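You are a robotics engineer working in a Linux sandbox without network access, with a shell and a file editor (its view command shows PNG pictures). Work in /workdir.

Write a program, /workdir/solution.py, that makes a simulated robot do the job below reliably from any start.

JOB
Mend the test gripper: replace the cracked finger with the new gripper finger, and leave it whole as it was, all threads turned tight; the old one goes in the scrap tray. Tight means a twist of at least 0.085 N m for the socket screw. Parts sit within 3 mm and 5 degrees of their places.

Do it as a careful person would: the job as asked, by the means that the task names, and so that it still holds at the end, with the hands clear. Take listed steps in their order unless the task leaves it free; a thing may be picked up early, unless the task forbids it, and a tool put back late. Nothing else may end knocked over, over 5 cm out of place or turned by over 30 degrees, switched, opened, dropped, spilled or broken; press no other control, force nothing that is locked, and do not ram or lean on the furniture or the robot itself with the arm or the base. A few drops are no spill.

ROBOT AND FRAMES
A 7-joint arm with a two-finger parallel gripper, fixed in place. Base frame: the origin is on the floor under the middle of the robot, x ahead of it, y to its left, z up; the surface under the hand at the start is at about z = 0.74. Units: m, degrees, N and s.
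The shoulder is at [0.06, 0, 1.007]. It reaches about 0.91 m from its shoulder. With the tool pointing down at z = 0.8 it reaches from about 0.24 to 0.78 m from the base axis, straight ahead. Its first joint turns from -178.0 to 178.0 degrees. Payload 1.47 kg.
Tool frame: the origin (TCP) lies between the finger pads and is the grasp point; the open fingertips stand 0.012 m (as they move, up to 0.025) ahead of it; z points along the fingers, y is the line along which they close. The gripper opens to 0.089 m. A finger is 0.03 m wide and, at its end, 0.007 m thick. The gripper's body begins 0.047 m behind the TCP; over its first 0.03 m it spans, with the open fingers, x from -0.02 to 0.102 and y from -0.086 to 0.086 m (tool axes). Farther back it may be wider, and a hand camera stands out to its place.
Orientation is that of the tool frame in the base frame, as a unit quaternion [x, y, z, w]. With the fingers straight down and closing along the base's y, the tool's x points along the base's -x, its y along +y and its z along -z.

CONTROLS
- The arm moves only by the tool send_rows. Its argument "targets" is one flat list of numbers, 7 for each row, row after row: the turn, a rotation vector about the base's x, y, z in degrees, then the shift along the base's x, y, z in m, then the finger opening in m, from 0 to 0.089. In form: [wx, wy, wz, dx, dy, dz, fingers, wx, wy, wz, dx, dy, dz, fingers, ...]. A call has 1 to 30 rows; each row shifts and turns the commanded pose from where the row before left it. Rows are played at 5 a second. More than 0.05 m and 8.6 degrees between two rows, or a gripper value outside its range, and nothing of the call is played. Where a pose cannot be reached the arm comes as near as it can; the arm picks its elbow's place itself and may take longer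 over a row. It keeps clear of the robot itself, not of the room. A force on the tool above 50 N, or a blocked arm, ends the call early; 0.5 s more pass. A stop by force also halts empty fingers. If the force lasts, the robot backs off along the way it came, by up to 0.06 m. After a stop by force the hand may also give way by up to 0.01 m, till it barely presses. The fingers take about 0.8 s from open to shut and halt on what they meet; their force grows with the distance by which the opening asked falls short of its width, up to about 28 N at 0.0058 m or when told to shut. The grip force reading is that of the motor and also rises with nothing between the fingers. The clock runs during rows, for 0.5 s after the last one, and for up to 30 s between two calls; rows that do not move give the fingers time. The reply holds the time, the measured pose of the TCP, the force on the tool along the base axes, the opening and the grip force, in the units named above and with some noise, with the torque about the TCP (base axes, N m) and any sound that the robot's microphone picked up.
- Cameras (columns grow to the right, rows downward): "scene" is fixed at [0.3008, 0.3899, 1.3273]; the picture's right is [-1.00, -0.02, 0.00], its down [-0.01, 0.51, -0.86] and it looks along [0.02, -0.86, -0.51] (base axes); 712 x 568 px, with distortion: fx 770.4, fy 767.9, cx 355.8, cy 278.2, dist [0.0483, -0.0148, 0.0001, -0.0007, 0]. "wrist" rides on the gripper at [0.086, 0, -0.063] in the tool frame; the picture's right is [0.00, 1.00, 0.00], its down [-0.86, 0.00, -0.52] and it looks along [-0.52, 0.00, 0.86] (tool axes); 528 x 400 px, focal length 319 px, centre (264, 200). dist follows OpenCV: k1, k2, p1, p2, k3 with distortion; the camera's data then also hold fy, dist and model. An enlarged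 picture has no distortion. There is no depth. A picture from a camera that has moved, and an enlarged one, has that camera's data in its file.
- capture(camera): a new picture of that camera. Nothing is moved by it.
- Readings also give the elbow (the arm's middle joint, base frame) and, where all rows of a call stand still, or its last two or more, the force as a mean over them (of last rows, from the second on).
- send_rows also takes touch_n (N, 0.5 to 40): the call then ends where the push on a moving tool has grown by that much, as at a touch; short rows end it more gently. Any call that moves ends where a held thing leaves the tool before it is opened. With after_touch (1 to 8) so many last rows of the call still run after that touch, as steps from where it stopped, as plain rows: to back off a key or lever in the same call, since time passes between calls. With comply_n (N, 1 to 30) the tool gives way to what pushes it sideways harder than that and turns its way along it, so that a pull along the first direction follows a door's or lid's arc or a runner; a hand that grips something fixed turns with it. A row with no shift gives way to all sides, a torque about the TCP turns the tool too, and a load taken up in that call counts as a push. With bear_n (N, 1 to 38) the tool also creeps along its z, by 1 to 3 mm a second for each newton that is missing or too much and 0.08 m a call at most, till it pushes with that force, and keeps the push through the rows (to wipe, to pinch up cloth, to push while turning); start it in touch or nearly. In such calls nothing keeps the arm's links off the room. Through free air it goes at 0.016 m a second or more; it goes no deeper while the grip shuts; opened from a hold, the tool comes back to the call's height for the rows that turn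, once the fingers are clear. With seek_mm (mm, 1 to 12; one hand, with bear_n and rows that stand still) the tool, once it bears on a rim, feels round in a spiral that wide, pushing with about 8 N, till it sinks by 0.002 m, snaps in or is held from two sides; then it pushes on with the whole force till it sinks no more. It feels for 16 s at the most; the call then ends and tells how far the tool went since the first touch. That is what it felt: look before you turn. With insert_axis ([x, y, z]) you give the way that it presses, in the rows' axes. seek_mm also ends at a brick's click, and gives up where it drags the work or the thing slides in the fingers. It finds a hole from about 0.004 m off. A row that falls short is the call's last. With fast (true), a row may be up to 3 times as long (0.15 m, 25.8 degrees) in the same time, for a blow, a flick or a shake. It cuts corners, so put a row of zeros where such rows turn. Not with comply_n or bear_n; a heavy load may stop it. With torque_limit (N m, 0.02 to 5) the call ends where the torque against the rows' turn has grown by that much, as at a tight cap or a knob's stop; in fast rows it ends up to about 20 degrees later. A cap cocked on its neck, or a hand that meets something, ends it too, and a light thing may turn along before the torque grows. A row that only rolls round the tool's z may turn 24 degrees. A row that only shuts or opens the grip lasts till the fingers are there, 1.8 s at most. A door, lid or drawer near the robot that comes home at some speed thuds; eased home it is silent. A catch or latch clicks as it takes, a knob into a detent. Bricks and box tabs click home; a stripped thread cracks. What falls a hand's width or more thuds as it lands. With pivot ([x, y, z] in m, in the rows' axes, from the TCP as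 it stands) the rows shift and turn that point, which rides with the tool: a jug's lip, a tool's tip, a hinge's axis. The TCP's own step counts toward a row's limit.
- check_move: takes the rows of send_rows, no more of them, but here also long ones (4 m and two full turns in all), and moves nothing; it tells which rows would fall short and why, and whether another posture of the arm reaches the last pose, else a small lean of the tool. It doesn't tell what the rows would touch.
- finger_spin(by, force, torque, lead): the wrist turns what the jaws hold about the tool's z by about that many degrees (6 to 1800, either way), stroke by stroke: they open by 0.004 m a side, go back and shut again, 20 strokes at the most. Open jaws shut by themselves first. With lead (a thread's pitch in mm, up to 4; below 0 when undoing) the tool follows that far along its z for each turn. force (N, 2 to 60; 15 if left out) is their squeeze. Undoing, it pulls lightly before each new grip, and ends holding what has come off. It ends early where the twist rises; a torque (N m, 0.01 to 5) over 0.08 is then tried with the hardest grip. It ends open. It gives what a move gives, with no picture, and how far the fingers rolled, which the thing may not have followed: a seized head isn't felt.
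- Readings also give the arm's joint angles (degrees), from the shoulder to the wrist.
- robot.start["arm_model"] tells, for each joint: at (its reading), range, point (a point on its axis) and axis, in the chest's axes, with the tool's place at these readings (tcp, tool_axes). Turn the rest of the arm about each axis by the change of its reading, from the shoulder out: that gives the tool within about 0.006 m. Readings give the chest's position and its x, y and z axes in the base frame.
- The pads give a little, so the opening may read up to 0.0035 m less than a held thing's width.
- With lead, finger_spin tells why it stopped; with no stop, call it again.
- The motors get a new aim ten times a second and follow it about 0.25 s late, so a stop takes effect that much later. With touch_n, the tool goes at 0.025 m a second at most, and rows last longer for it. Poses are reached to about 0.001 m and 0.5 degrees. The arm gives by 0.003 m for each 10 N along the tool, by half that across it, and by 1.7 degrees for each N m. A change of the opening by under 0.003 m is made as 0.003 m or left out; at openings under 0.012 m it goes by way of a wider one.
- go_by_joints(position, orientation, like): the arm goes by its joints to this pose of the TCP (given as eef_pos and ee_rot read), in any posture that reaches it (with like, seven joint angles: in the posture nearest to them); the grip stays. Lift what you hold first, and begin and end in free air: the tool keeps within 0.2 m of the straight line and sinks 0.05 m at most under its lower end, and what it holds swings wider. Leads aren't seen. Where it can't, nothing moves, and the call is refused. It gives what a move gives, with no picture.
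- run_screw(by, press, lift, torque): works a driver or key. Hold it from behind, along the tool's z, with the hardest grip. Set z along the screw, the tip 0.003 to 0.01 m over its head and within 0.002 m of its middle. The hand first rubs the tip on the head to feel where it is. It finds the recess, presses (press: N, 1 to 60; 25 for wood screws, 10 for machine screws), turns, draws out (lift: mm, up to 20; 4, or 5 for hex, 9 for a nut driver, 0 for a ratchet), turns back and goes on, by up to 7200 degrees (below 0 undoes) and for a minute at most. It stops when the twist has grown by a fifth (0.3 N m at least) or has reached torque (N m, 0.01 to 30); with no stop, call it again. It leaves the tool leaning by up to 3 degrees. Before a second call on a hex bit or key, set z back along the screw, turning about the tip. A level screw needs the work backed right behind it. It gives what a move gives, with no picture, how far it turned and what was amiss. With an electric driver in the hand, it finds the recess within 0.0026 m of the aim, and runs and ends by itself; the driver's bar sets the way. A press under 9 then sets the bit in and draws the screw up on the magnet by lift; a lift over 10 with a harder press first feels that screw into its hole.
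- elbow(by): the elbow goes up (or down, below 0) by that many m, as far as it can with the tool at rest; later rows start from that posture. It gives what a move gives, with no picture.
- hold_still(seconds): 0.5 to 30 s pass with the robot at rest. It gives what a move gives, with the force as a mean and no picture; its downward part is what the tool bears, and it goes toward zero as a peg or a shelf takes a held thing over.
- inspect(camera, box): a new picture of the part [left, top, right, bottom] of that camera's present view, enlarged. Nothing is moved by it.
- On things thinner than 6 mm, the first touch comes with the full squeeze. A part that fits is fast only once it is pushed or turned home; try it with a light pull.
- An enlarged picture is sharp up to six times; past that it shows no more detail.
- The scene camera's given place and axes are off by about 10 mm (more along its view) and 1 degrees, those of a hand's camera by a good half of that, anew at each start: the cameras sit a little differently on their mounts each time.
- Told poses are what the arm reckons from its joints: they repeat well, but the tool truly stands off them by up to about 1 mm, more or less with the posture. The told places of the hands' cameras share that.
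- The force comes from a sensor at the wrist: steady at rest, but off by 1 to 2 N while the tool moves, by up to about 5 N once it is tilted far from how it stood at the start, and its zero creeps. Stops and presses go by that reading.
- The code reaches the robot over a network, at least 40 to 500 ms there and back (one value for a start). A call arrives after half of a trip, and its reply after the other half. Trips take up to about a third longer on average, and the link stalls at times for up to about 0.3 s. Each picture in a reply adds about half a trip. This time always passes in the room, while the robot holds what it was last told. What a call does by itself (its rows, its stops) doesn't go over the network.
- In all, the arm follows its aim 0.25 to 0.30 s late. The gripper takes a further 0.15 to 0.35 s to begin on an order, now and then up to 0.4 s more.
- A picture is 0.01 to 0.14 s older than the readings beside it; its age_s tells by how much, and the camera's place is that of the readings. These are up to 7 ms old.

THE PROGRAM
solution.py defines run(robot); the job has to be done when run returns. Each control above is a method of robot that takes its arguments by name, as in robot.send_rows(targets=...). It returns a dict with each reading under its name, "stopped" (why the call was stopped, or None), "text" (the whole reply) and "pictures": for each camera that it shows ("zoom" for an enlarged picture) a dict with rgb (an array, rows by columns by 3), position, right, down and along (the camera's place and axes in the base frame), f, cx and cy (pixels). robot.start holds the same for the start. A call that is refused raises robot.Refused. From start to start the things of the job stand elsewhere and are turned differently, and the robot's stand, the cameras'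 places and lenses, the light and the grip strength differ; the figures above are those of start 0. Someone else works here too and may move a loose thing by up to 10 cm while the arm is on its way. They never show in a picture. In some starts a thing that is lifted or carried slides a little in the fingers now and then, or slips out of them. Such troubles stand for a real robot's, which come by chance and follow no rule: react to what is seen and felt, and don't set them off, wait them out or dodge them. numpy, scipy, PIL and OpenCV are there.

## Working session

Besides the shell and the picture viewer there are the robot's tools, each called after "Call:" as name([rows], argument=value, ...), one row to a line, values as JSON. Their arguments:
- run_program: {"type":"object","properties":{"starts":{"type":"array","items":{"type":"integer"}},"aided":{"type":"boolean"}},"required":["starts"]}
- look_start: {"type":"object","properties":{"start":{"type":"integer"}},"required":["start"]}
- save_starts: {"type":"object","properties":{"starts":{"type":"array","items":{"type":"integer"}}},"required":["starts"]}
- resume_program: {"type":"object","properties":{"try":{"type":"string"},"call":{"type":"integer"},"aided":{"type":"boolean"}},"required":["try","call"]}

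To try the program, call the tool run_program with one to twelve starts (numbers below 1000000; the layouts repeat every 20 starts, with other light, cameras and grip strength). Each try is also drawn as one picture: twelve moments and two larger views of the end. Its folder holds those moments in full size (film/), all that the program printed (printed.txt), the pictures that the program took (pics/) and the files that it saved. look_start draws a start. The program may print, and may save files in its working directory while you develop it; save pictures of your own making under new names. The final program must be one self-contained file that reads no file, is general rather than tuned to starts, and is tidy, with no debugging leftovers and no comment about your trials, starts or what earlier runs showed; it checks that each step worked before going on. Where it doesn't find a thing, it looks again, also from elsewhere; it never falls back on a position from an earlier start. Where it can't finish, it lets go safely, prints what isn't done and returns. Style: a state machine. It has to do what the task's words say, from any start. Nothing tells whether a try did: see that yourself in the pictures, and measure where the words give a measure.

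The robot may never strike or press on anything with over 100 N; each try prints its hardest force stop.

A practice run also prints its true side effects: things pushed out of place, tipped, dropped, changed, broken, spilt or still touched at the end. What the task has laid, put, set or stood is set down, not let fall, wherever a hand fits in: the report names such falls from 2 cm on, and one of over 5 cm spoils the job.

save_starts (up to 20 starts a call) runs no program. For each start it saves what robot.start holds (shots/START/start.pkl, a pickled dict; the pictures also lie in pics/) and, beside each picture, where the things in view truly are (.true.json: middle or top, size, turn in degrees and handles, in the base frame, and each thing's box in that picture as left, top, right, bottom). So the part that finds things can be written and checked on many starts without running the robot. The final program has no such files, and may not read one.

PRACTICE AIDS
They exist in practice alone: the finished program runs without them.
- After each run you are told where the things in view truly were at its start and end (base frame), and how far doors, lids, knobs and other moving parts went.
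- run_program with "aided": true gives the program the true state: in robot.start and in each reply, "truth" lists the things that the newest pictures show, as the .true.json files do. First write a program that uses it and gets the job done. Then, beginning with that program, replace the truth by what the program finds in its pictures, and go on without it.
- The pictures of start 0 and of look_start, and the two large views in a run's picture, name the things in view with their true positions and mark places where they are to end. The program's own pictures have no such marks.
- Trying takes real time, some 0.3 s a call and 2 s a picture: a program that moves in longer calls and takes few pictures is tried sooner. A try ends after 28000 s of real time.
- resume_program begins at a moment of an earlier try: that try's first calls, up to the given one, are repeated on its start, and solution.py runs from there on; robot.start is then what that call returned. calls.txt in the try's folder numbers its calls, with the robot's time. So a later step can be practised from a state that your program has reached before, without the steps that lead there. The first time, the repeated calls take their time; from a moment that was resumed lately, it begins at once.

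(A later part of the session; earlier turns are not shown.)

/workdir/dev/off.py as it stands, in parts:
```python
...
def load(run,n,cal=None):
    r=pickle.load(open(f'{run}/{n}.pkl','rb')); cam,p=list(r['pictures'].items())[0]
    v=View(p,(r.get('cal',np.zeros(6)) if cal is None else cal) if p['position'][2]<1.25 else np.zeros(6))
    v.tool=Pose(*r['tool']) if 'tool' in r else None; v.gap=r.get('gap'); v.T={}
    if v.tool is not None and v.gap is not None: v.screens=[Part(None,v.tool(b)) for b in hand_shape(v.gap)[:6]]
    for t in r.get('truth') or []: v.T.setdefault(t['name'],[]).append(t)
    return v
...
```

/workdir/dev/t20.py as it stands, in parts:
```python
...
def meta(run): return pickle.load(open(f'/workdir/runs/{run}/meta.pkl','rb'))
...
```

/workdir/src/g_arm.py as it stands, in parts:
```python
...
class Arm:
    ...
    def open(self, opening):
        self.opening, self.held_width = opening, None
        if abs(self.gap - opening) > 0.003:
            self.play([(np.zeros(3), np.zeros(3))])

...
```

Call:
run_program(starts=[144,155,156,65,148,143,134,122,115,107,103,98])

```text
start 144: the program ran to its end; ended at 909 s after 523 calls; force stops 0; side effects: none; picture: runs/042_start144/film.png
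truly, at the start (base frame, m): gripper finger middle [0.171, -0.567, 0.75], turned 162.0 degrees; socket screw middle [0.336, -0.497, 0.773], turned -135.0 degrees; socket screw middle [0.317, -0.479, 0.773], turned -135.0 degrees; cracked finger middle [0.302, -0.46, 0.778], turned -135.0 degrees; scrap top [0.456, -0.329, 0.744], turned -135.0 degrees; scrap tray middle [0.456, -0.329, 0.754], turned -135.0 degrees; plug-in relay middle [0.548, -0.187, 0.758], turned -135.0 degrees; plug-in relay middle [0.596, -0.235, 0.758], turned -135.0 degrees; motor driver middle [0.513, -0.11, 0.753], turned -135.0 degrees; processor card middle [0.651, -0.3, 0.776], turned -135.0 degrees
truly, at the end (base frame, m): gripper finger middle [0.302, -0.46, 0.778], turned -135.0 degrees; socket screw middle [0.336, -0.497, 0.773], turned 99.0 degrees; socket screw middle [0.317, -0.479, 0.773], turned 121.0 degrees; cracked finger middle [0.457, -0.331, 0.754], turned -135.0 degrees; scrap top [0.456, -0.329, 0.744], turned -135.0 degrees; hex key middle [0.316, -0.707, 0.797], turned 43.0 degrees; scrap tray middle [0.456, -0.329, 0.754], turned -135.0 degrees; tool block middle [0.333, -0.688, 0.756], turned -136.0 degrees
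undo: the key did not go into the front screw
done
t 909.0 calls 523

start 155: the program ran to its end; ended at 952 s after 548 calls; force stops 0; side effects: none; picture: runs/042_start155/film.png
truly, at the start (base frame, m): gripper finger middle [0.548, 0.119, 0.75], turned -86.0 degrees; socket screw middle [0.568, 0.336, 0.773], turned -45.0 degrees; socket screw middle [0.549, 0.317, 0.773], turned -45.0 degrees; cracked finger middle [0.531, 0.302, 0.778], turned -45.0 degrees; scrap top [0.4, 0.456, 0.744], turned -45.0 degrees; hex key middle [0.664, 0.152, 0.797], turned -48.0 degrees; tool block middle [0.648, 0.173, 0.756], turned -48.0 degrees
truly, at the end (base frame, m): gripper finger middle [0.531, 0.302, 0.778], turned -45.0 degrees; socket screw middle [0.568, 0.336, 0.773], turned 171.0 degrees; socket screw middle [0.549, 0.317, 0.773], turned 178.0 degrees; cracked finger middle [0.402, 0.457, 0.754], turned -45.0 degrees; scrap top [0.4, 0.456, 0.744], turned -45.0 degrees; hex key middle [0.664, 0.153, 0.797], turned -49.0 degrees; tool block middle [0.647, 0.172, 0.756], turned -49.0 degrees; scrap tray middle [0.4, 0.456, 0.754], turned -45.0 degrees
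insert_screw: it slipped out of the fingers
fit_new: it slipped out of the fingers
done
t 952.4 calls 548

start 156: the program ran to its end; ended at 585 s after 280 calls; force stops 0; side effects: none; picture: runs/042_start156/film.png
truly, at the start (base frame, m): gripper finger middle [0.412, -0.358, 0.75], turned 2.0 degrees; socket screw middle [0.489, -0.164, 0.773], turned -90.0 degrees; socket screw middle [0.463, -0.164, 0.773], turned -90.0 degrees; cracked finger middle [0.439, -0.161, 0.778], turned -90.0 degrees; scrap top [0.455, 0.04, 0.744], turned -90.0 degrees; plug-in relay middle [0.42, 0.205, 0.758], turned -90.0 degrees; motor driver middle [0.34, 0.235, 0.753], turned -90.0 degrees; plug-in relay middle [0.488, 0.205, 0.758], turned -90.0 degrees; scrap tray middle [0.455, 0.04, 0.754], turned -90.0 degrees; processor card middle [0.572, 0.198, 0.776], turned -90.0 degrees; motor driver middle [0.34, 0.305, 0.755], turned -90.0 degrees; card stand middle [0.575, 0.198, 0.748], turned -90.0 degrees; motor driver middle [0.34, 0.375, 0.753], turned -90.0 degrees
truly, at the end (base frame, m): gripper finger middle [0.411, -0.356, 0.75], turned 3.0 degrees; socket screw middle [0.41, -0.305, 0.75], turned 63.0 degrees; socket screw middle [0.412, -0.332, 0.75], turned 102.0 degrees; cracked finger middle [0.449, -0.026, 0.751], turned 3.0 degrees; scrap top [0.455, 0.042, 0.744], turned -91.0 degrees; hex key middle [0.557, -0.354, 0.797], turned -94.0 degrees; scrap tray middle [0.455, 0.042, 0.754], turned -91.0 degrees; tool block middle [0.56, -0.327, 0.756], turned -95.0 degrees; leaflet middle [0.765, -0.061, 0.873], turned -84.0 degrees
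scrap_old: it slipped out of the fingers
fetch_stray: the hand cannot get at the cracked finger
fetch_stray: the hand cannot get at the cracked finger
fetch_stray: the hand cannot get at the cracked finger
fetch_stray: the hand cannot get at the cracked finger
fetch_stray: the hand cannot get at the cracked finger
fetch_stray: the hand cannot get at the cracked finger
fetch_stray: the hand cannot get at the cracked finger
fetch_stray: the hand cannot get at the cracked finger
fetch_stray: the hand cannot get at the cracked finger
fetch_stray: the hand cannot get at the cracked finger
not done: the cracked finger is not in the scrap tray
not done: the new finger is not fitted
not done: the front screw is not tight in the new finger
not done: the rear screw is not tight in the new finger
t 585.2 calls 280

start 65: the program ran to its end; ended at 864 s after 540 calls; force stops 0; side effects: none; picture: runs/042_start65/film.png
truly, at the start (base frame, m): gripper finger middle [0.475, 0.235, 0.75], turned -126.0 degrees; socket screw middle [0.426, 0.407, 0.773], turned -45.0 degrees; socket screw middle [0.408, 0.388, 0.773], turned -45.0 degrees; cracked finger middle [0.389, 0.373, 0.778], turned -45.0 degrees; scrap top [0.258, 0.527, 0.744], turned -45.0 degrees; scrap tray middle [0.258, 0.527, 0.754], turned -45.0 degrees; plug-in relay middle [0.117, 0.619, 0.758], turned -45.0 degrees; plug-in relay middle [0.165, 0.667, 0.758], turned -45.0 degrees; hex key middle [0.536, 0.279, 0.797], turned -41.0 degrees; processor card middle [0.229, 0.722, 0.776], turned -45.0 degrees; tool block middle [0.517, 0.297, 0.756], turned -41.0 degrees
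truly, at the end (base frame, m): gripper finger middle [0.389, 0.373, 0.778], turned -45.0 degrees; socket screw middle [0.426, 0.407, 0.773], turned -154.0 degrees; socket screw middle [0.408, 0.388, 0.773], turned 143.0 degrees; cracked finger middle [0.257, 0.529, 0.754], turned -45.0 degrees; scrap top [0.258, 0.527, 0.744], turned -45.0 degrees; hex key middle [0.536, 0.279, 0.797], turned -42.0 degrees; tool block middle [0.518, 0.297, 0.756], turned -41.0 degrees; scrap tray middle [0.258, 0.527, 0.754], turned -45.0 degrees; leaflet middle [0.646, 0.539, 0.873], turned -43.0 degrees
done
t 864.2 calls 540

start 148: the program ran to its end; ended at 838 s after 467 calls; force stops 0; side effects: none; picture: runs/042_start148/film.png
truly, at the start (base frame, m): gripper finger middle [0.373, -0.229, 0.75], turned -35.0 degrees; socket screw middle [0.489, -0.064, 0.773], turned -90.0 degrees; socket screw middle [0.463, -0.064, 0.773], turned -90.0 degrees; cracked finger middle [0.439, -0.061, 0.778], turned -90.0 degrees; scrap top [0.455, 0.14, 0.744], turned -90.0 degrees; scrap tray middle [0.455, 0.14, 0.754], turned -90.0 degrees; hex key middle [0.499, -0.257, 0.797], turned -100.0 degrees; leaflet middle [0.779, -0.094, 0.873], turned -89.0 degrees; processor card middle [0.572, 0.298, 0.776], turned -90.0 degrees; tool block middle [0.505, -0.232, 0.756], turned -100.0 degrees; plug-in relay middle [0.488, 0.305, 0.758], turned -90.0 degrees; card stand middle [0.575, 0.298, 0.748], turned -90.0 degrees; plug-in relay middle [0.42, 0.305, 0.758], turned -90.0 degrees
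truly, at the end (base frame, m): gripper finger middle [0.438, -0.061, 0.778], turned -90.0 degrees; socket screw middle [0.489, -0.064, 0.773], turned 153.0 degrees; socket screw middle [0.463, -0.064, 0.773], turned -166.0 degrees; cracked finger middle [0.455, 0.14, 0.754], turned -90.0 degrees; scrap top [0.455, 0.14, 0.744], turned -90.0 degrees; hex key middle [0.5, -0.258, 0.797], turned 80.0 degrees; tool block middle [0.505, -0.232, 0.756], turned -101.0 degrees; scrap tray middle [0.455, 0.14, 0.754], turned -90.0 degrees; leaflet middle [0.779, -0.094, 0.873], turned -89.0 degrees
done
t 838.3 calls 467

start 143: the program ran to its end; ended at 464 s after 265 calls; force stops 0; side effects: none; picture: runs/042_start143/film.png
truly, at the start (base frame, m): gripper finger middle [0.458, 0.197, 0.75], turned 26.0 degrees; socket screw middle [0.497, 0.407, 0.773], turned -45.0 degrees; socket screw middle [0.479, 0.388, 0.773], turned -45.0 degrees; cracked finger middle [0.46, 0.373, 0.778], turned -45.0 degrees; scrap top [0.329, 0.527, 0.744], turned -45.0 degrees; scrap tray middle [0.329, 0.527, 0.754], turned -45.0 degrees; plug-in relay middle [0.187, 0.619, 0.758], turned -45.0 degrees; plug-in relay middle [0.235, 0.667, 0.758], turned -45.0 degrees; motor driver middle [0.11, 0.583, 0.753], turned -45.0 degrees; processor card middle [0.3, 0.722, 0.776], turned -45.0 degrees; card stand middle [0.302, 0.723, 0.748], turned -45.0 degrees; hex key middle [0.648, 0.274, 0.797], turned -34.0 degrees; leaflet middle [0.61, 0.662, 0.873], turned -42.0 degrees; tool block middle [0.628, 0.29, 0.756], turned -34.0 degrees
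truly, at the end (base frame, m): gripper finger middle [0.457, 0.197, 0.75], turned 27.0 degrees; socket screw middle [0.437, 0.243, 0.75], turned 123.0 degrees; socket screw middle [0.448, 0.219, 0.75], turned 56.0 degrees; cracked finger middle [0.438, 0.4, 0.773], turned 73.0 degrees; scrap top [0.329, 0.527, 0.744], turned -45.0 degrees; hex key middle [0.65, 0.273, 0.797], turned 146.0 degrees; tool block middle [0.627, 0.289, 0.756], turned -34.0 degrees; scrap tray middle [0.329, 0.527, 0.754], turned -45.0 degrees; leaflet middle [0.61, 0.662, 0.873], turned -42.0 degrees
scrap_old: it slipped out of the fingers
fetch_stray: the hand cannot get at the cracked finger
fetch_stray: the hand cannot get at the cracked finger
fetch_stray: the hand cannot get at the cracked finger
fetch_stray: the hand cannot get at the cracked finger
fetch_stray: the hand cannot get at the cracked finger
fetch_stray: the hand cannot get at the cracked finger
fetch_stray: the hand cannot get at the cracked finger
fetch_stray: the hand cannot get at the cracked finger
fetch_stray: the hand cannot get at the cracked finger
fetch_stray: the hand cannot get at the cracked finger
not done: the cracked finger is not in the scrap tray
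not done: the new finger is not fitted
not done: the front screw is not tight in the new finger
not done: the rear screw is not tight in the new finger
t 464.1 calls 265

start 134: the program ran to its end; ended at 786 s after 469 calls; force stops 0; side effects: none; picture: runs/042_start134/film.png
truly, at the start (base frame, m): gripper finger middle [0.529, -0.325, 0.75], turned -38.0 degrees; socket screw middle [0.639, -0.164, 0.773], turned -90.0 degrees; socket screw middle [0.613, -0.164, 0.773], turned -90.0 degrees; cracked finger middle [0.589, -0.161, 0.778], turned -90.0 degrees; scrap top [0.605, 0.04, 0.744], turned -90.0 degrees; motor driver middle [0.49, 0.235, 0.753], turned -90.0 degrees; motor driver middle [0.49, 0.305, 0.755], turned -90.0 degrees; plug-in relay middle [0.57, 0.205, 0.758], turned -90.0 degrees; motor driver middle [0.49, 0.375, 0.753], turned -90.0 degrees; plug-in relay middle [0.638, 0.205, 0.758], turned -90.0 degrees; motor driver middle [0.49, 0.445, 0.755], turned -90.0 degrees; scrap tray middle [0.605, 0.04, 0.754], turned -90.0 degrees; processor card middle [0.722, 0.198, 0.776], turned -90.0 degrees
truly, at the end (base frame, m): gripper finger middle [0.589, -0.161, 0.778], turned -90.0 degrees; socket screw middle [0.639, -0.164, 0.773], turned 144.0 degrees; socket screw middle [0.613, -0.164, 0.773], turned 168.0 degrees; cracked finger middle [0.607, 0.039, 0.754], turned -90.0 degrees; scrap top [0.605, 0.04, 0.744], turned -90.0 degrees; tool block middle [0.66, -0.309, 0.756], turned -67.0 degrees; scrap tray middle [0.605, 0.04, 0.754], turned -90.0 degrees; leaflet middle [0.903, -0.079, 0.873], turned -90.0 degrees; plug-in relay middle [0.57, 0.205, 0.758], turned -90.0 degrees
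undo: the key did not go into the front screw
done
t 785.5 calls 469

start 122: the program ran to its end; ended at 530 s after 264 calls; force stops 0; side effects: none; picture: runs/042_start122/film.png
truly, at the start (base frame, m): gripper finger middle [0.43, 0.16, 0.75], turned 113.0 degrees; socket screw middle [0.426, 0.336, 0.773], turned -45.0 degrees; socket screw middle [0.408, 0.317, 0.773], turned -45.0 degrees; cracked finger middle [0.389, 0.302, 0.778], turned -45.0 degrees; scrap top [0.258, 0.456, 0.744], turned -45.0 degrees; scrap tray middle [0.258, 0.456, 0.754], turned -45.0 degrees; hex key middle [0.572, 0.228, 0.797], turned -14.0 degrees; tool block middle [0.548, 0.235, 0.756], turned -14.0 degrees; leaflet middle [0.618, 0.587, 0.873], turned -44.0 degrees; processor card middle [0.229, 0.651, 0.776], turned -45.0 degrees; plug-in relay middle [0.165, 0.596, 0.758], turned -45.0 degrees; plug-in relay middle [0.117, 0.548, 0.758], turned -45.0 degrees; card stand middle [0.231, 0.653, 0.748], turned -45.0 degrees
truly, at the end (base frame, m): gripper finger middle [0.399, 0.15, 0.75], turned -134.0 degrees; socket screw middle [0.426, 0.336, 0.778], turned 50.0 degrees; socket screw middle [0.369, 0.15, 0.744], turned -105.0 degrees; cracked finger middle [0.389, 0.302, 0.778], turned -45.0 degrees; scrap top [0.258, 0.456, 0.744], turned -45.0 degrees; hex key middle [0.574, 0.23, 0.797], turned 166.0 degrees; tool block middle [0.547, 0.235, 0.756], turned -14.0 degrees; scrap tray middle [0.258, 0.456, 0.754], turned -45.0 degrees; leaflet middle [0.618, 0.587, 0.873], turned -44.0 degrees
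insert_screw: it slipped out of the fingers
check_thing: the front screw is not where it seemed to be
fetch_stray: the hand cannot get at the front screw
fetch_stray: the hand cannot get at the front screw
fetch_stray: the hand cannot get at the front screw
fetch_stray: the hand cannot get at the front screw
fetch_stray: the hand cannot get at the front screw
fetch_stray: the hand cannot get at the front screw
fetch_stray: the hand cannot get at the front screw
fetch_stray: the hand cannot get at the front screw
fetch_stray: the hand cannot get at the front screw
fetch_stray: the hand cannot get at the front screw
not done: the cracked finger is not in the scrap tray
not done: the new finger is not fitted
not done: the front screw is not tight in the new finger
not done: the rear screw is not tight in the new finger
t 529.6 calls 264

start 115: the program ran to its end; ended at 862 s after 489 calls; force stops 0; side effects: none; picture: runs/042_start115/film.png
truly, at the start (base frame, m): gripper finger middle [0.548, 0.119, 0.75], turned -86.0 degrees; socket screw middle [0.568, 0.336, 0.773], turned -45.0 degrees; socket screw middle [0.549, 0.317, 0.773], turned -45.0 degrees; cracked finger middle [0.531, 0.302, 0.778], turned -45.0 degrees; scrap top [0.4, 0.456, 0.744], turned -45.0 degrees; hex key middle [0.664, 0.152, 0.797], turned -48.0 degrees; tool block middle [0.648, 0.173, 0.756], turned -48.0 degrees
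truly, at the end (base frame, m): gripper finger middle [0.53, 0.301, 0.778], turned -44.0 degrees; socket screw middle [0.568, 0.336, 0.773], turned -161.0 degrees; socket screw middle [0.549, 0.317, 0.773], turned 137.0 degrees; cracked finger middle [0.401, 0.457, 0.754], turned -46.0 degrees; scrap top [0.4, 0.456, 0.744], turned -45.0 degrees; hex key middle [0.666, 0.155, 0.797], turned 131.0 degrees; tool block middle [0.648, 0.173, 0.756], turned -48.0 degrees; scrap tray middle [0.4, 0.456, 0.754], turned -45.0 degrees
tighten: the key did not go into the front screw
done
t 862.1 calls 489

start 107: the program ran to its end; ended at 833 s after 497 calls; force stops 0; side effects: none; picture: runs/042_start107/film.png
truly, at the start (base frame, m): gripper finger middle [0.118, -0.479, 0.75], turned -153.0 degrees; socket screw middle [0.3, -0.462, 0.773], turned -135.0 degrees; socket screw middle [0.282, -0.443, 0.773], turned -135.0 degrees; cracked finger middle [0.267, -0.425, 0.778], turned -135.0 degrees; scrap top [0.421, -0.294, 0.744], turned -135.0 degrees; plug-in relay middle [0.513, -0.152, 0.758], turned -135.0 degrees; motor driver middle [0.477, -0.074, 0.753], turned -135.0 degrees; plug-in relay middle [0.561, -0.2, 0.758], turned -135.0 degrees; motor driver middle [0.527, -0.025, 0.755], turned -135.0 degrees; scrap tray middle [0.421, -0.294, 0.754], turned -135.0 degrees; processor card middle [0.615, -0.265, 0.776], turned -135.0 degrees; card stand middle [0.617, -0.267, 0.748], turned -135.0 degrees; motor driver middle [0.576, 0.025, 0.753], turned -135.0 degrees; motor driver middle [0.626, 0.074, 0.755], turned -135.0 degrees
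truly, at the end (base frame, m): gripper finger middle [0.267, -0.425, 0.778], turned -135.0 degrees; socket screw middle [0.3, -0.462, 0.773], turned 71.0 degrees; socket screw middle [0.282, -0.443, 0.773], turned 66.0 degrees; cracked finger middle [0.423, -0.294, 0.754], turned -135.0 degrees; scrap top [0.421, -0.294, 0.744], turned -135.0 degrees; hex key middle [0.227, -0.645, 0.797], turned 63.0 degrees; scrap tray middle [0.421, -0.294, 0.754], turned -135.0 degrees; tool block middle [0.238, -0.622, 0.756], turned -117.0 degrees; leaflet middle [0.575, -0.56, 0.873], turned -143.0 degrees; plug-in relay middle [0.513, -0.152, 0.758], turned -135.0 degrees
done
t 833.3 calls 497

start 103: the program ran to its end; ended at 1400 s after 767 calls; force stops 0; side effects: none; picture: runs/042_start103/film.png
truly, at the start (base frame, m): gripper finger middle [0.458, 0.197, 0.75], turned 26.0 degrees; socket screw middle [0.497, 0.407, 0.773], turned -45.0 degrees; socket screw middle [0.479, 0.388, 0.773], turned -45.0 degrees; cracked finger middle [0.46, 0.373, 0.778], turned -45.0 degrees; scrap top [0.329, 0.527, 0.744], turned -45.0 degrees; motor driver middle [0.11, 0.583, 0.753], turned -45.0 degrees; plug-in relay middle [0.187, 0.619, 0.758], turned -45.0 degrees; motor driver middle [0.06, 0.633, 0.755], turned -45.0 degrees; plug-in relay middle [0.235, 0.667, 0.758], turned -45.0 degrees; motor driver middle [0.011, 0.682, 0.753], turned -45.0 degrees; scrap tray middle [0.329, 0.527, 0.754], turned -45.0 degrees; processor card middle [0.3, 0.722, 0.776], turned -45.0 degrees; card stand middle [0.302, 0.723, 0.748], turned -45.0 degrees
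truly, at the end (base frame, m): gripper finger middle [0.46, 0.373, 0.778], turned -44.0 degrees; socket screw middle [0.497, 0.407, 0.773], turned 93.0 degrees; socket screw middle [0.479, 0.388, 0.773], turned 147.0 degrees; cracked finger middle [0.329, 0.528, 0.754], turned -45.0 degrees; scrap top [0.329, 0.527, 0.744], turned -45.0 degrees; tool block middle [0.628, 0.29, 0.756], turned -34.0 degrees; scrap tray middle [0.329, 0.527, 0.754], turned -45.0 degrees; leaflet middle [0.61, 0.662, 0.873], turned -42.0 degrees
stow_key: it slipped out of the fingers
insert_screw: it slipped out of the fingers
insert_screw: the rear screw did not go into the new finger
check_thing: the rear screw is not where it seemed to be
fetch_stray: it slipped out of the fingers
insert_screw: the rear screw did not go into the new finger
insert_screw: the rear screw did not go into the new finger
check_thing: the rear screw is not where it seemed to be
done
t 1399.8 calls 767

start 98: the program ran to its end; ended at 963 s after 531 calls; force stops 0; side effects: none; picture: runs/042_start98/film.png
truly, at the start (base frame, m): gripper finger middle [0.404, -0.292, 0.75], turned -139.0 degrees; socket screw middle [0.489, -0.164, 0.773], turned -90.0 degrees; socket screw middle [0.463, -0.164, 0.773], turned -90.0 degrees; cracked finger middle [0.439, -0.161, 0.778], turned -90.0 degrees; scrap top [0.455, 0.04, 0.744], turned -90.0 degrees; leaflet middle [0.751, -0.103, 0.873], turned -100.0 degrees; scrap tray middle [0.455, 0.04, 0.754], turned -90.0 degrees; processor card middle [0.572, 0.198, 0.776], turned -90.0 degrees; plug-in relay middle [0.488, 0.205, 0.758], turned -90.0 degrees; card stand middle [0.575, 0.198, 0.748], turned -90.0 degrees; plug-in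 relay middle [0.42, 0.205, 0.758], turned -90.0 degrees; hex key middle [0.524, -0.367, 0.797], turned -78.0 degrees; tool block middle [0.521, -0.341, 0.756], turned -78.0 degrees; motor driver middle [0.34, 0.235, 0.753], turned -90.0 degrees
truly, at the end (base frame, m): gripper finger middle [0.439, -0.162, 0.778], turned -89.0 degrees; socket screw middle [0.489, -0.164, 0.773], turned 126.0 degrees; socket screw middle [0.463, -0.164, 0.773], turned -175.0 degrees; cracked finger middle [0.457, 0.042, 0.754], turned -90.0 degrees; scrap top [0.455, 0.04, 0.744], turned -90.0 degrees; hex key middle [0.526, -0.367, 0.797], turned 101.0 degrees; tool block middle [0.52, -0.341, 0.756], turned -78.0 degrees; scrap tray middle [0.455, 0.04, 0.754], turned -90.0 degrees; leaflet middle [0.751, -0.103, 0.873], turned -100.0 degrees; plug-in relay middle [0.42, 0.205, 0.758], turned -90.0 degrees
stow_key: it slipped out of the fingers
done
t 962.5 calls 531
```

```bash
cd /workdir; export OMP_NUM_THREADS=1; for s in 156 143 122; do echo == $s; grep -v "FETCH_STRAY\|cannot get at" runs/042_start$s/notes.txt | tail -12 | cut -c1-150; done; for s in 144 134 115; do echo == $s; grep -B8 -A6 "did not go into" runs/042_start$s/notes.txt | cut -c1-130; done
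```

```text
== 156
[248 t486] CHECK_THING
[253 t497]    locate the rear screw mid [-67.9, -141.1, 10.4] up [-0.0, -0.0, 1.0] y92.7 q0.87
[253 t497]    screw_place new finger
[253 t497] TAKE_OLD
[265 t521]    take the cracked finger hold [40.9, -0.0, 32.8] [0.2, 0.0] pitch 0 
[266 t523] SCRAP_OLD
[267 t525] !! Dropped it slipped out of the fingers q0.95 s0.84
[267 t525] CHECK_THING
[274 t538]    spot the cracked finger [-25.1, 130.9, 22.0] y-3 n24
[278 t550]    locate the cracked finger mid [-26.2, 137.7, 11.3] up [-0.06, -1.0, 0.01] y2.3 q0.97
[278 t550]    old_place astray
[278 t550] CLEAR_HAND
== 143
[238 t391] CHECK_THING
[243 t399]    locate the rear screw mid [-144.9, -73.1, 11.1] up [-0.0, 0.0, 1.0] y71.6 q0.97
[243 t399]    screw_place new finger
[243 t399] TAKE_OLD
[252 t415]    take the cracked finger hold [41.0, 0.0, 32.8] [0.3, -0.0] pitch 0 
[253 t417] SCRAP_OLD
[254 t419] !! Dropped it slipped out of the fingers q0.95 s0.81
[254 t419] CHECK_THING
[259 t427]    spot the cracked finger [-35.0, 36.9, 30.0] y7 n24
[263 t437]    locate the cracked finger mid [-33.6, 36.9, 32.2] up [0.05, 1.0, -0.02] y5.7 q0.90
[263 t437]    old_place astray
[263 t437] CLEAR_HAND
== 122
[234 t411] INSERT_SCREW
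[235 t415]    heard: thud
[235 t415] !! Dropped it slipped out of the fingers q0.90 s0.92
[235 t415] EMPTY_HAND
[242 t434] CHECK_THING
[248 t444]    spot the front screw [-242.8, -200.5, 6.0] y-46 n72
[253 t458] !! Trouble the front screw is not where it seemed to be q0.29 s0.94
[253 t458] CHECK_THING
[258 t483]    spot the front screw [-157.0, -90.5, 6.0] y-42 n72
[262 t495]    locate the front screw mid [-159.9, -88.8, 4.0] up [-0.15, 0.97, 0.2] y24.8 q0.90
[262 t495]    screw_place astray
[262 t495] CLEAR_HAND
== 144
[50 t82]    aim [-13.0, -0.3, 44.0] q0.97
[53 t88]    swing -75 stiff False tip [1.0, -0.6, 0.0] F[-0.3, 0.8, 3.8]
[60 t99]    swing -75 stiff False tip [1.6, -0.2, 0.1] F[0.4, 1.3, 4.0]
[69 t112]    swing -75 stiff False tip [0.7, -0.7, -0.2] F[0.6, 0.2, 3.3]
[78 t125]    swing -75 stiff False tip [1.6, 1.0, 0.1] F[0.1, 0.7, 4.7]
[83 t134]    swing -75 stiff False tip [0.7, -0.0, 0.1] F[0.4, 1.4, 3.7]
[88 t143]    swing -75 stiff False tip [1.3, -2.0, 0.1] F[0.2, 0.8, 5.2]
[97 t156]    swing -75 stiff False tip [0.5, 1.3, -0.1] F[0.5, 0.4, 3.4]
[99 t160] !! Trouble the key did not go into the front screw q0.97 s0.97
[99 t160] UNDO
[102 t162]    fit_held [-15.3, -0.5, 94.3] was [-17.0, -0.3, 93.8] lean [8.8, -0.1] q0.91 
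[104 t168]    gauge_key [-15.3, -0.5, 94.2]
[106 t169]    aim [-12.8, -0.2, 44.0] q0.99
[111 t176]    swing -75 stiff False tip [-0.0, -0.5, -3.5] F[-0.3, 0.1, 3.2]
[112 t177]    swing -40 stiff True tip [-0.1, -0.5, -3.5] F[0.3, -0.3, 0.3]
== 134
[36 t62]    confirm the key's block [32.0, -145.4, 0.0] y-68.3 q0.92
[37 t62]    see_standing_key lean [-1.8, -0.6] s0.88 q1.00 true tilt None
[42 t70]    take the hex key hold [0.1, -0.0, 92.5] [-0.2, 0.0] pitch 2 
[43 t72] UNDO
[46 t74]    fit_held [0.2, 0.3, 92.5] was [0.1, -0.0, 92.5] lean [-0.2, -0.1] q0.99 
[48 t79]    gauge_key [0.1, 0.3, 92.6]
[50 t80]    aim [-13.0, 0.1, 44.0] q0.92
[54 t85]    swing -75 stiff True tip [-0.3, -0.4, 1.5] F[0.1, -0.2, 0.1]
[55 t86] !! Trouble the key did not go into the front screw q0.92 s0.88
[55 t86] UNDO
[58 t88]    fit_held [0.6, -0.6, 97.9] was [0.1, 0.3, 97.8] lean [-0.5, -0.1] q0.98 
[60 t93]    gauge_key [0.5, -0.6, 98.0]
[62 t95]    aim [-13.0, 0.2, 44.0] q0.98
[68 t102]    swing -75 stiff True tip [0.5, -0.3, -3.7] F[0.2, -0.2, 0.6]
[71 t106]    see_standing_key lean [0.2, 0.1] s0.88 q1.00 true tilt None
== 115
[336 t595]    confirm the key's block [-47.1, -171.2, 0.0] y-94.1 q0.90
[337 t595]    see_standing_key lean [0.0, 0.5] s0.99 q1.00 true tilt None
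[343 t604]    take the hex key hold [0.2, -0.0, 92.3] [0.2, 0.0] pitch 1 
[344 t606] TIGHTEN
[347 t611]    fit_held [1.0, -1.3, 92.5] was [0.2, -0.0, 92.3] lean [-0.2, 0.1] q0.98 
[349 t615]    gauge_key [1.1, -1.3, 92.3]
[351 t617]    aim [-13.3, 0.3, 48.2] q0.66
[358 t626]    swing -75 stiff False tip [0.5, -0.4, 5.4] F[-0.5, 0.0, 3.4]
[359 t627] !! Trouble the key did not go into the front screw q0.66 s0.99
[359 t627] TIGHTEN
[362 t630]    fit_held [0.3, -0.8, 97.7] was [1.1, -1.3, 97.6] lean [0.2, 0.0] q0.97 
[364 t635]    gauge_key [0.3, -0.8, 97.7]
[366 t637]    aim [-13.4, 0.2, 48.2] q0.83
[369 t642]    swing -75 stiff False tip [0.0, 0.6, -3.7] F[-1.4, -0.1, 3.7]
[370 t644]    swing -40 stiff False tip [0.5, 0.8, -4.0] F[-1.8, 1.1, 3.8]
```

```bash
cd /workdir; export OMP_NUM_THREADS=1; python3 - <<'E'
import pickle
for s,n in ((156,278),(143,263),(122,262)):
    m=pickle.load(open(f'runs/042_start{s}/meta.pkl','rb')); print(s,[l['n'] for l in m['looks'] if l['n']<=n][-4:])
E
python3 dev/fv.py 042_start156 3 520 272 276 278 042_start143:257 261 263 042_start122:256 260 262 2>&1 | tail -3
```

```text
156 [271, 274, 276, 278]
143 [257, 259, 261, 263]
122 [255, 258, 260, 262]
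    m=pickle.load(open(f'/workdir/runs/{run}/meta.pkl','rb')); i=[l['n'] for l in m['looks']].index(n)
                                                                 ~~~~~~~~~~~~~~~~~~~~~~~~~~~~~~~~~~^^^
ValueError: 272 is not in list
```

```bash
cd /workdir; export OMP_NUM_THREADS=1; python3 dev/fv.py 042_start156 3 520 271 276 278 042_start143:257 261 263 042_start122:255 260 262 2>&1 | tail -3
```

```text
(no output)
```

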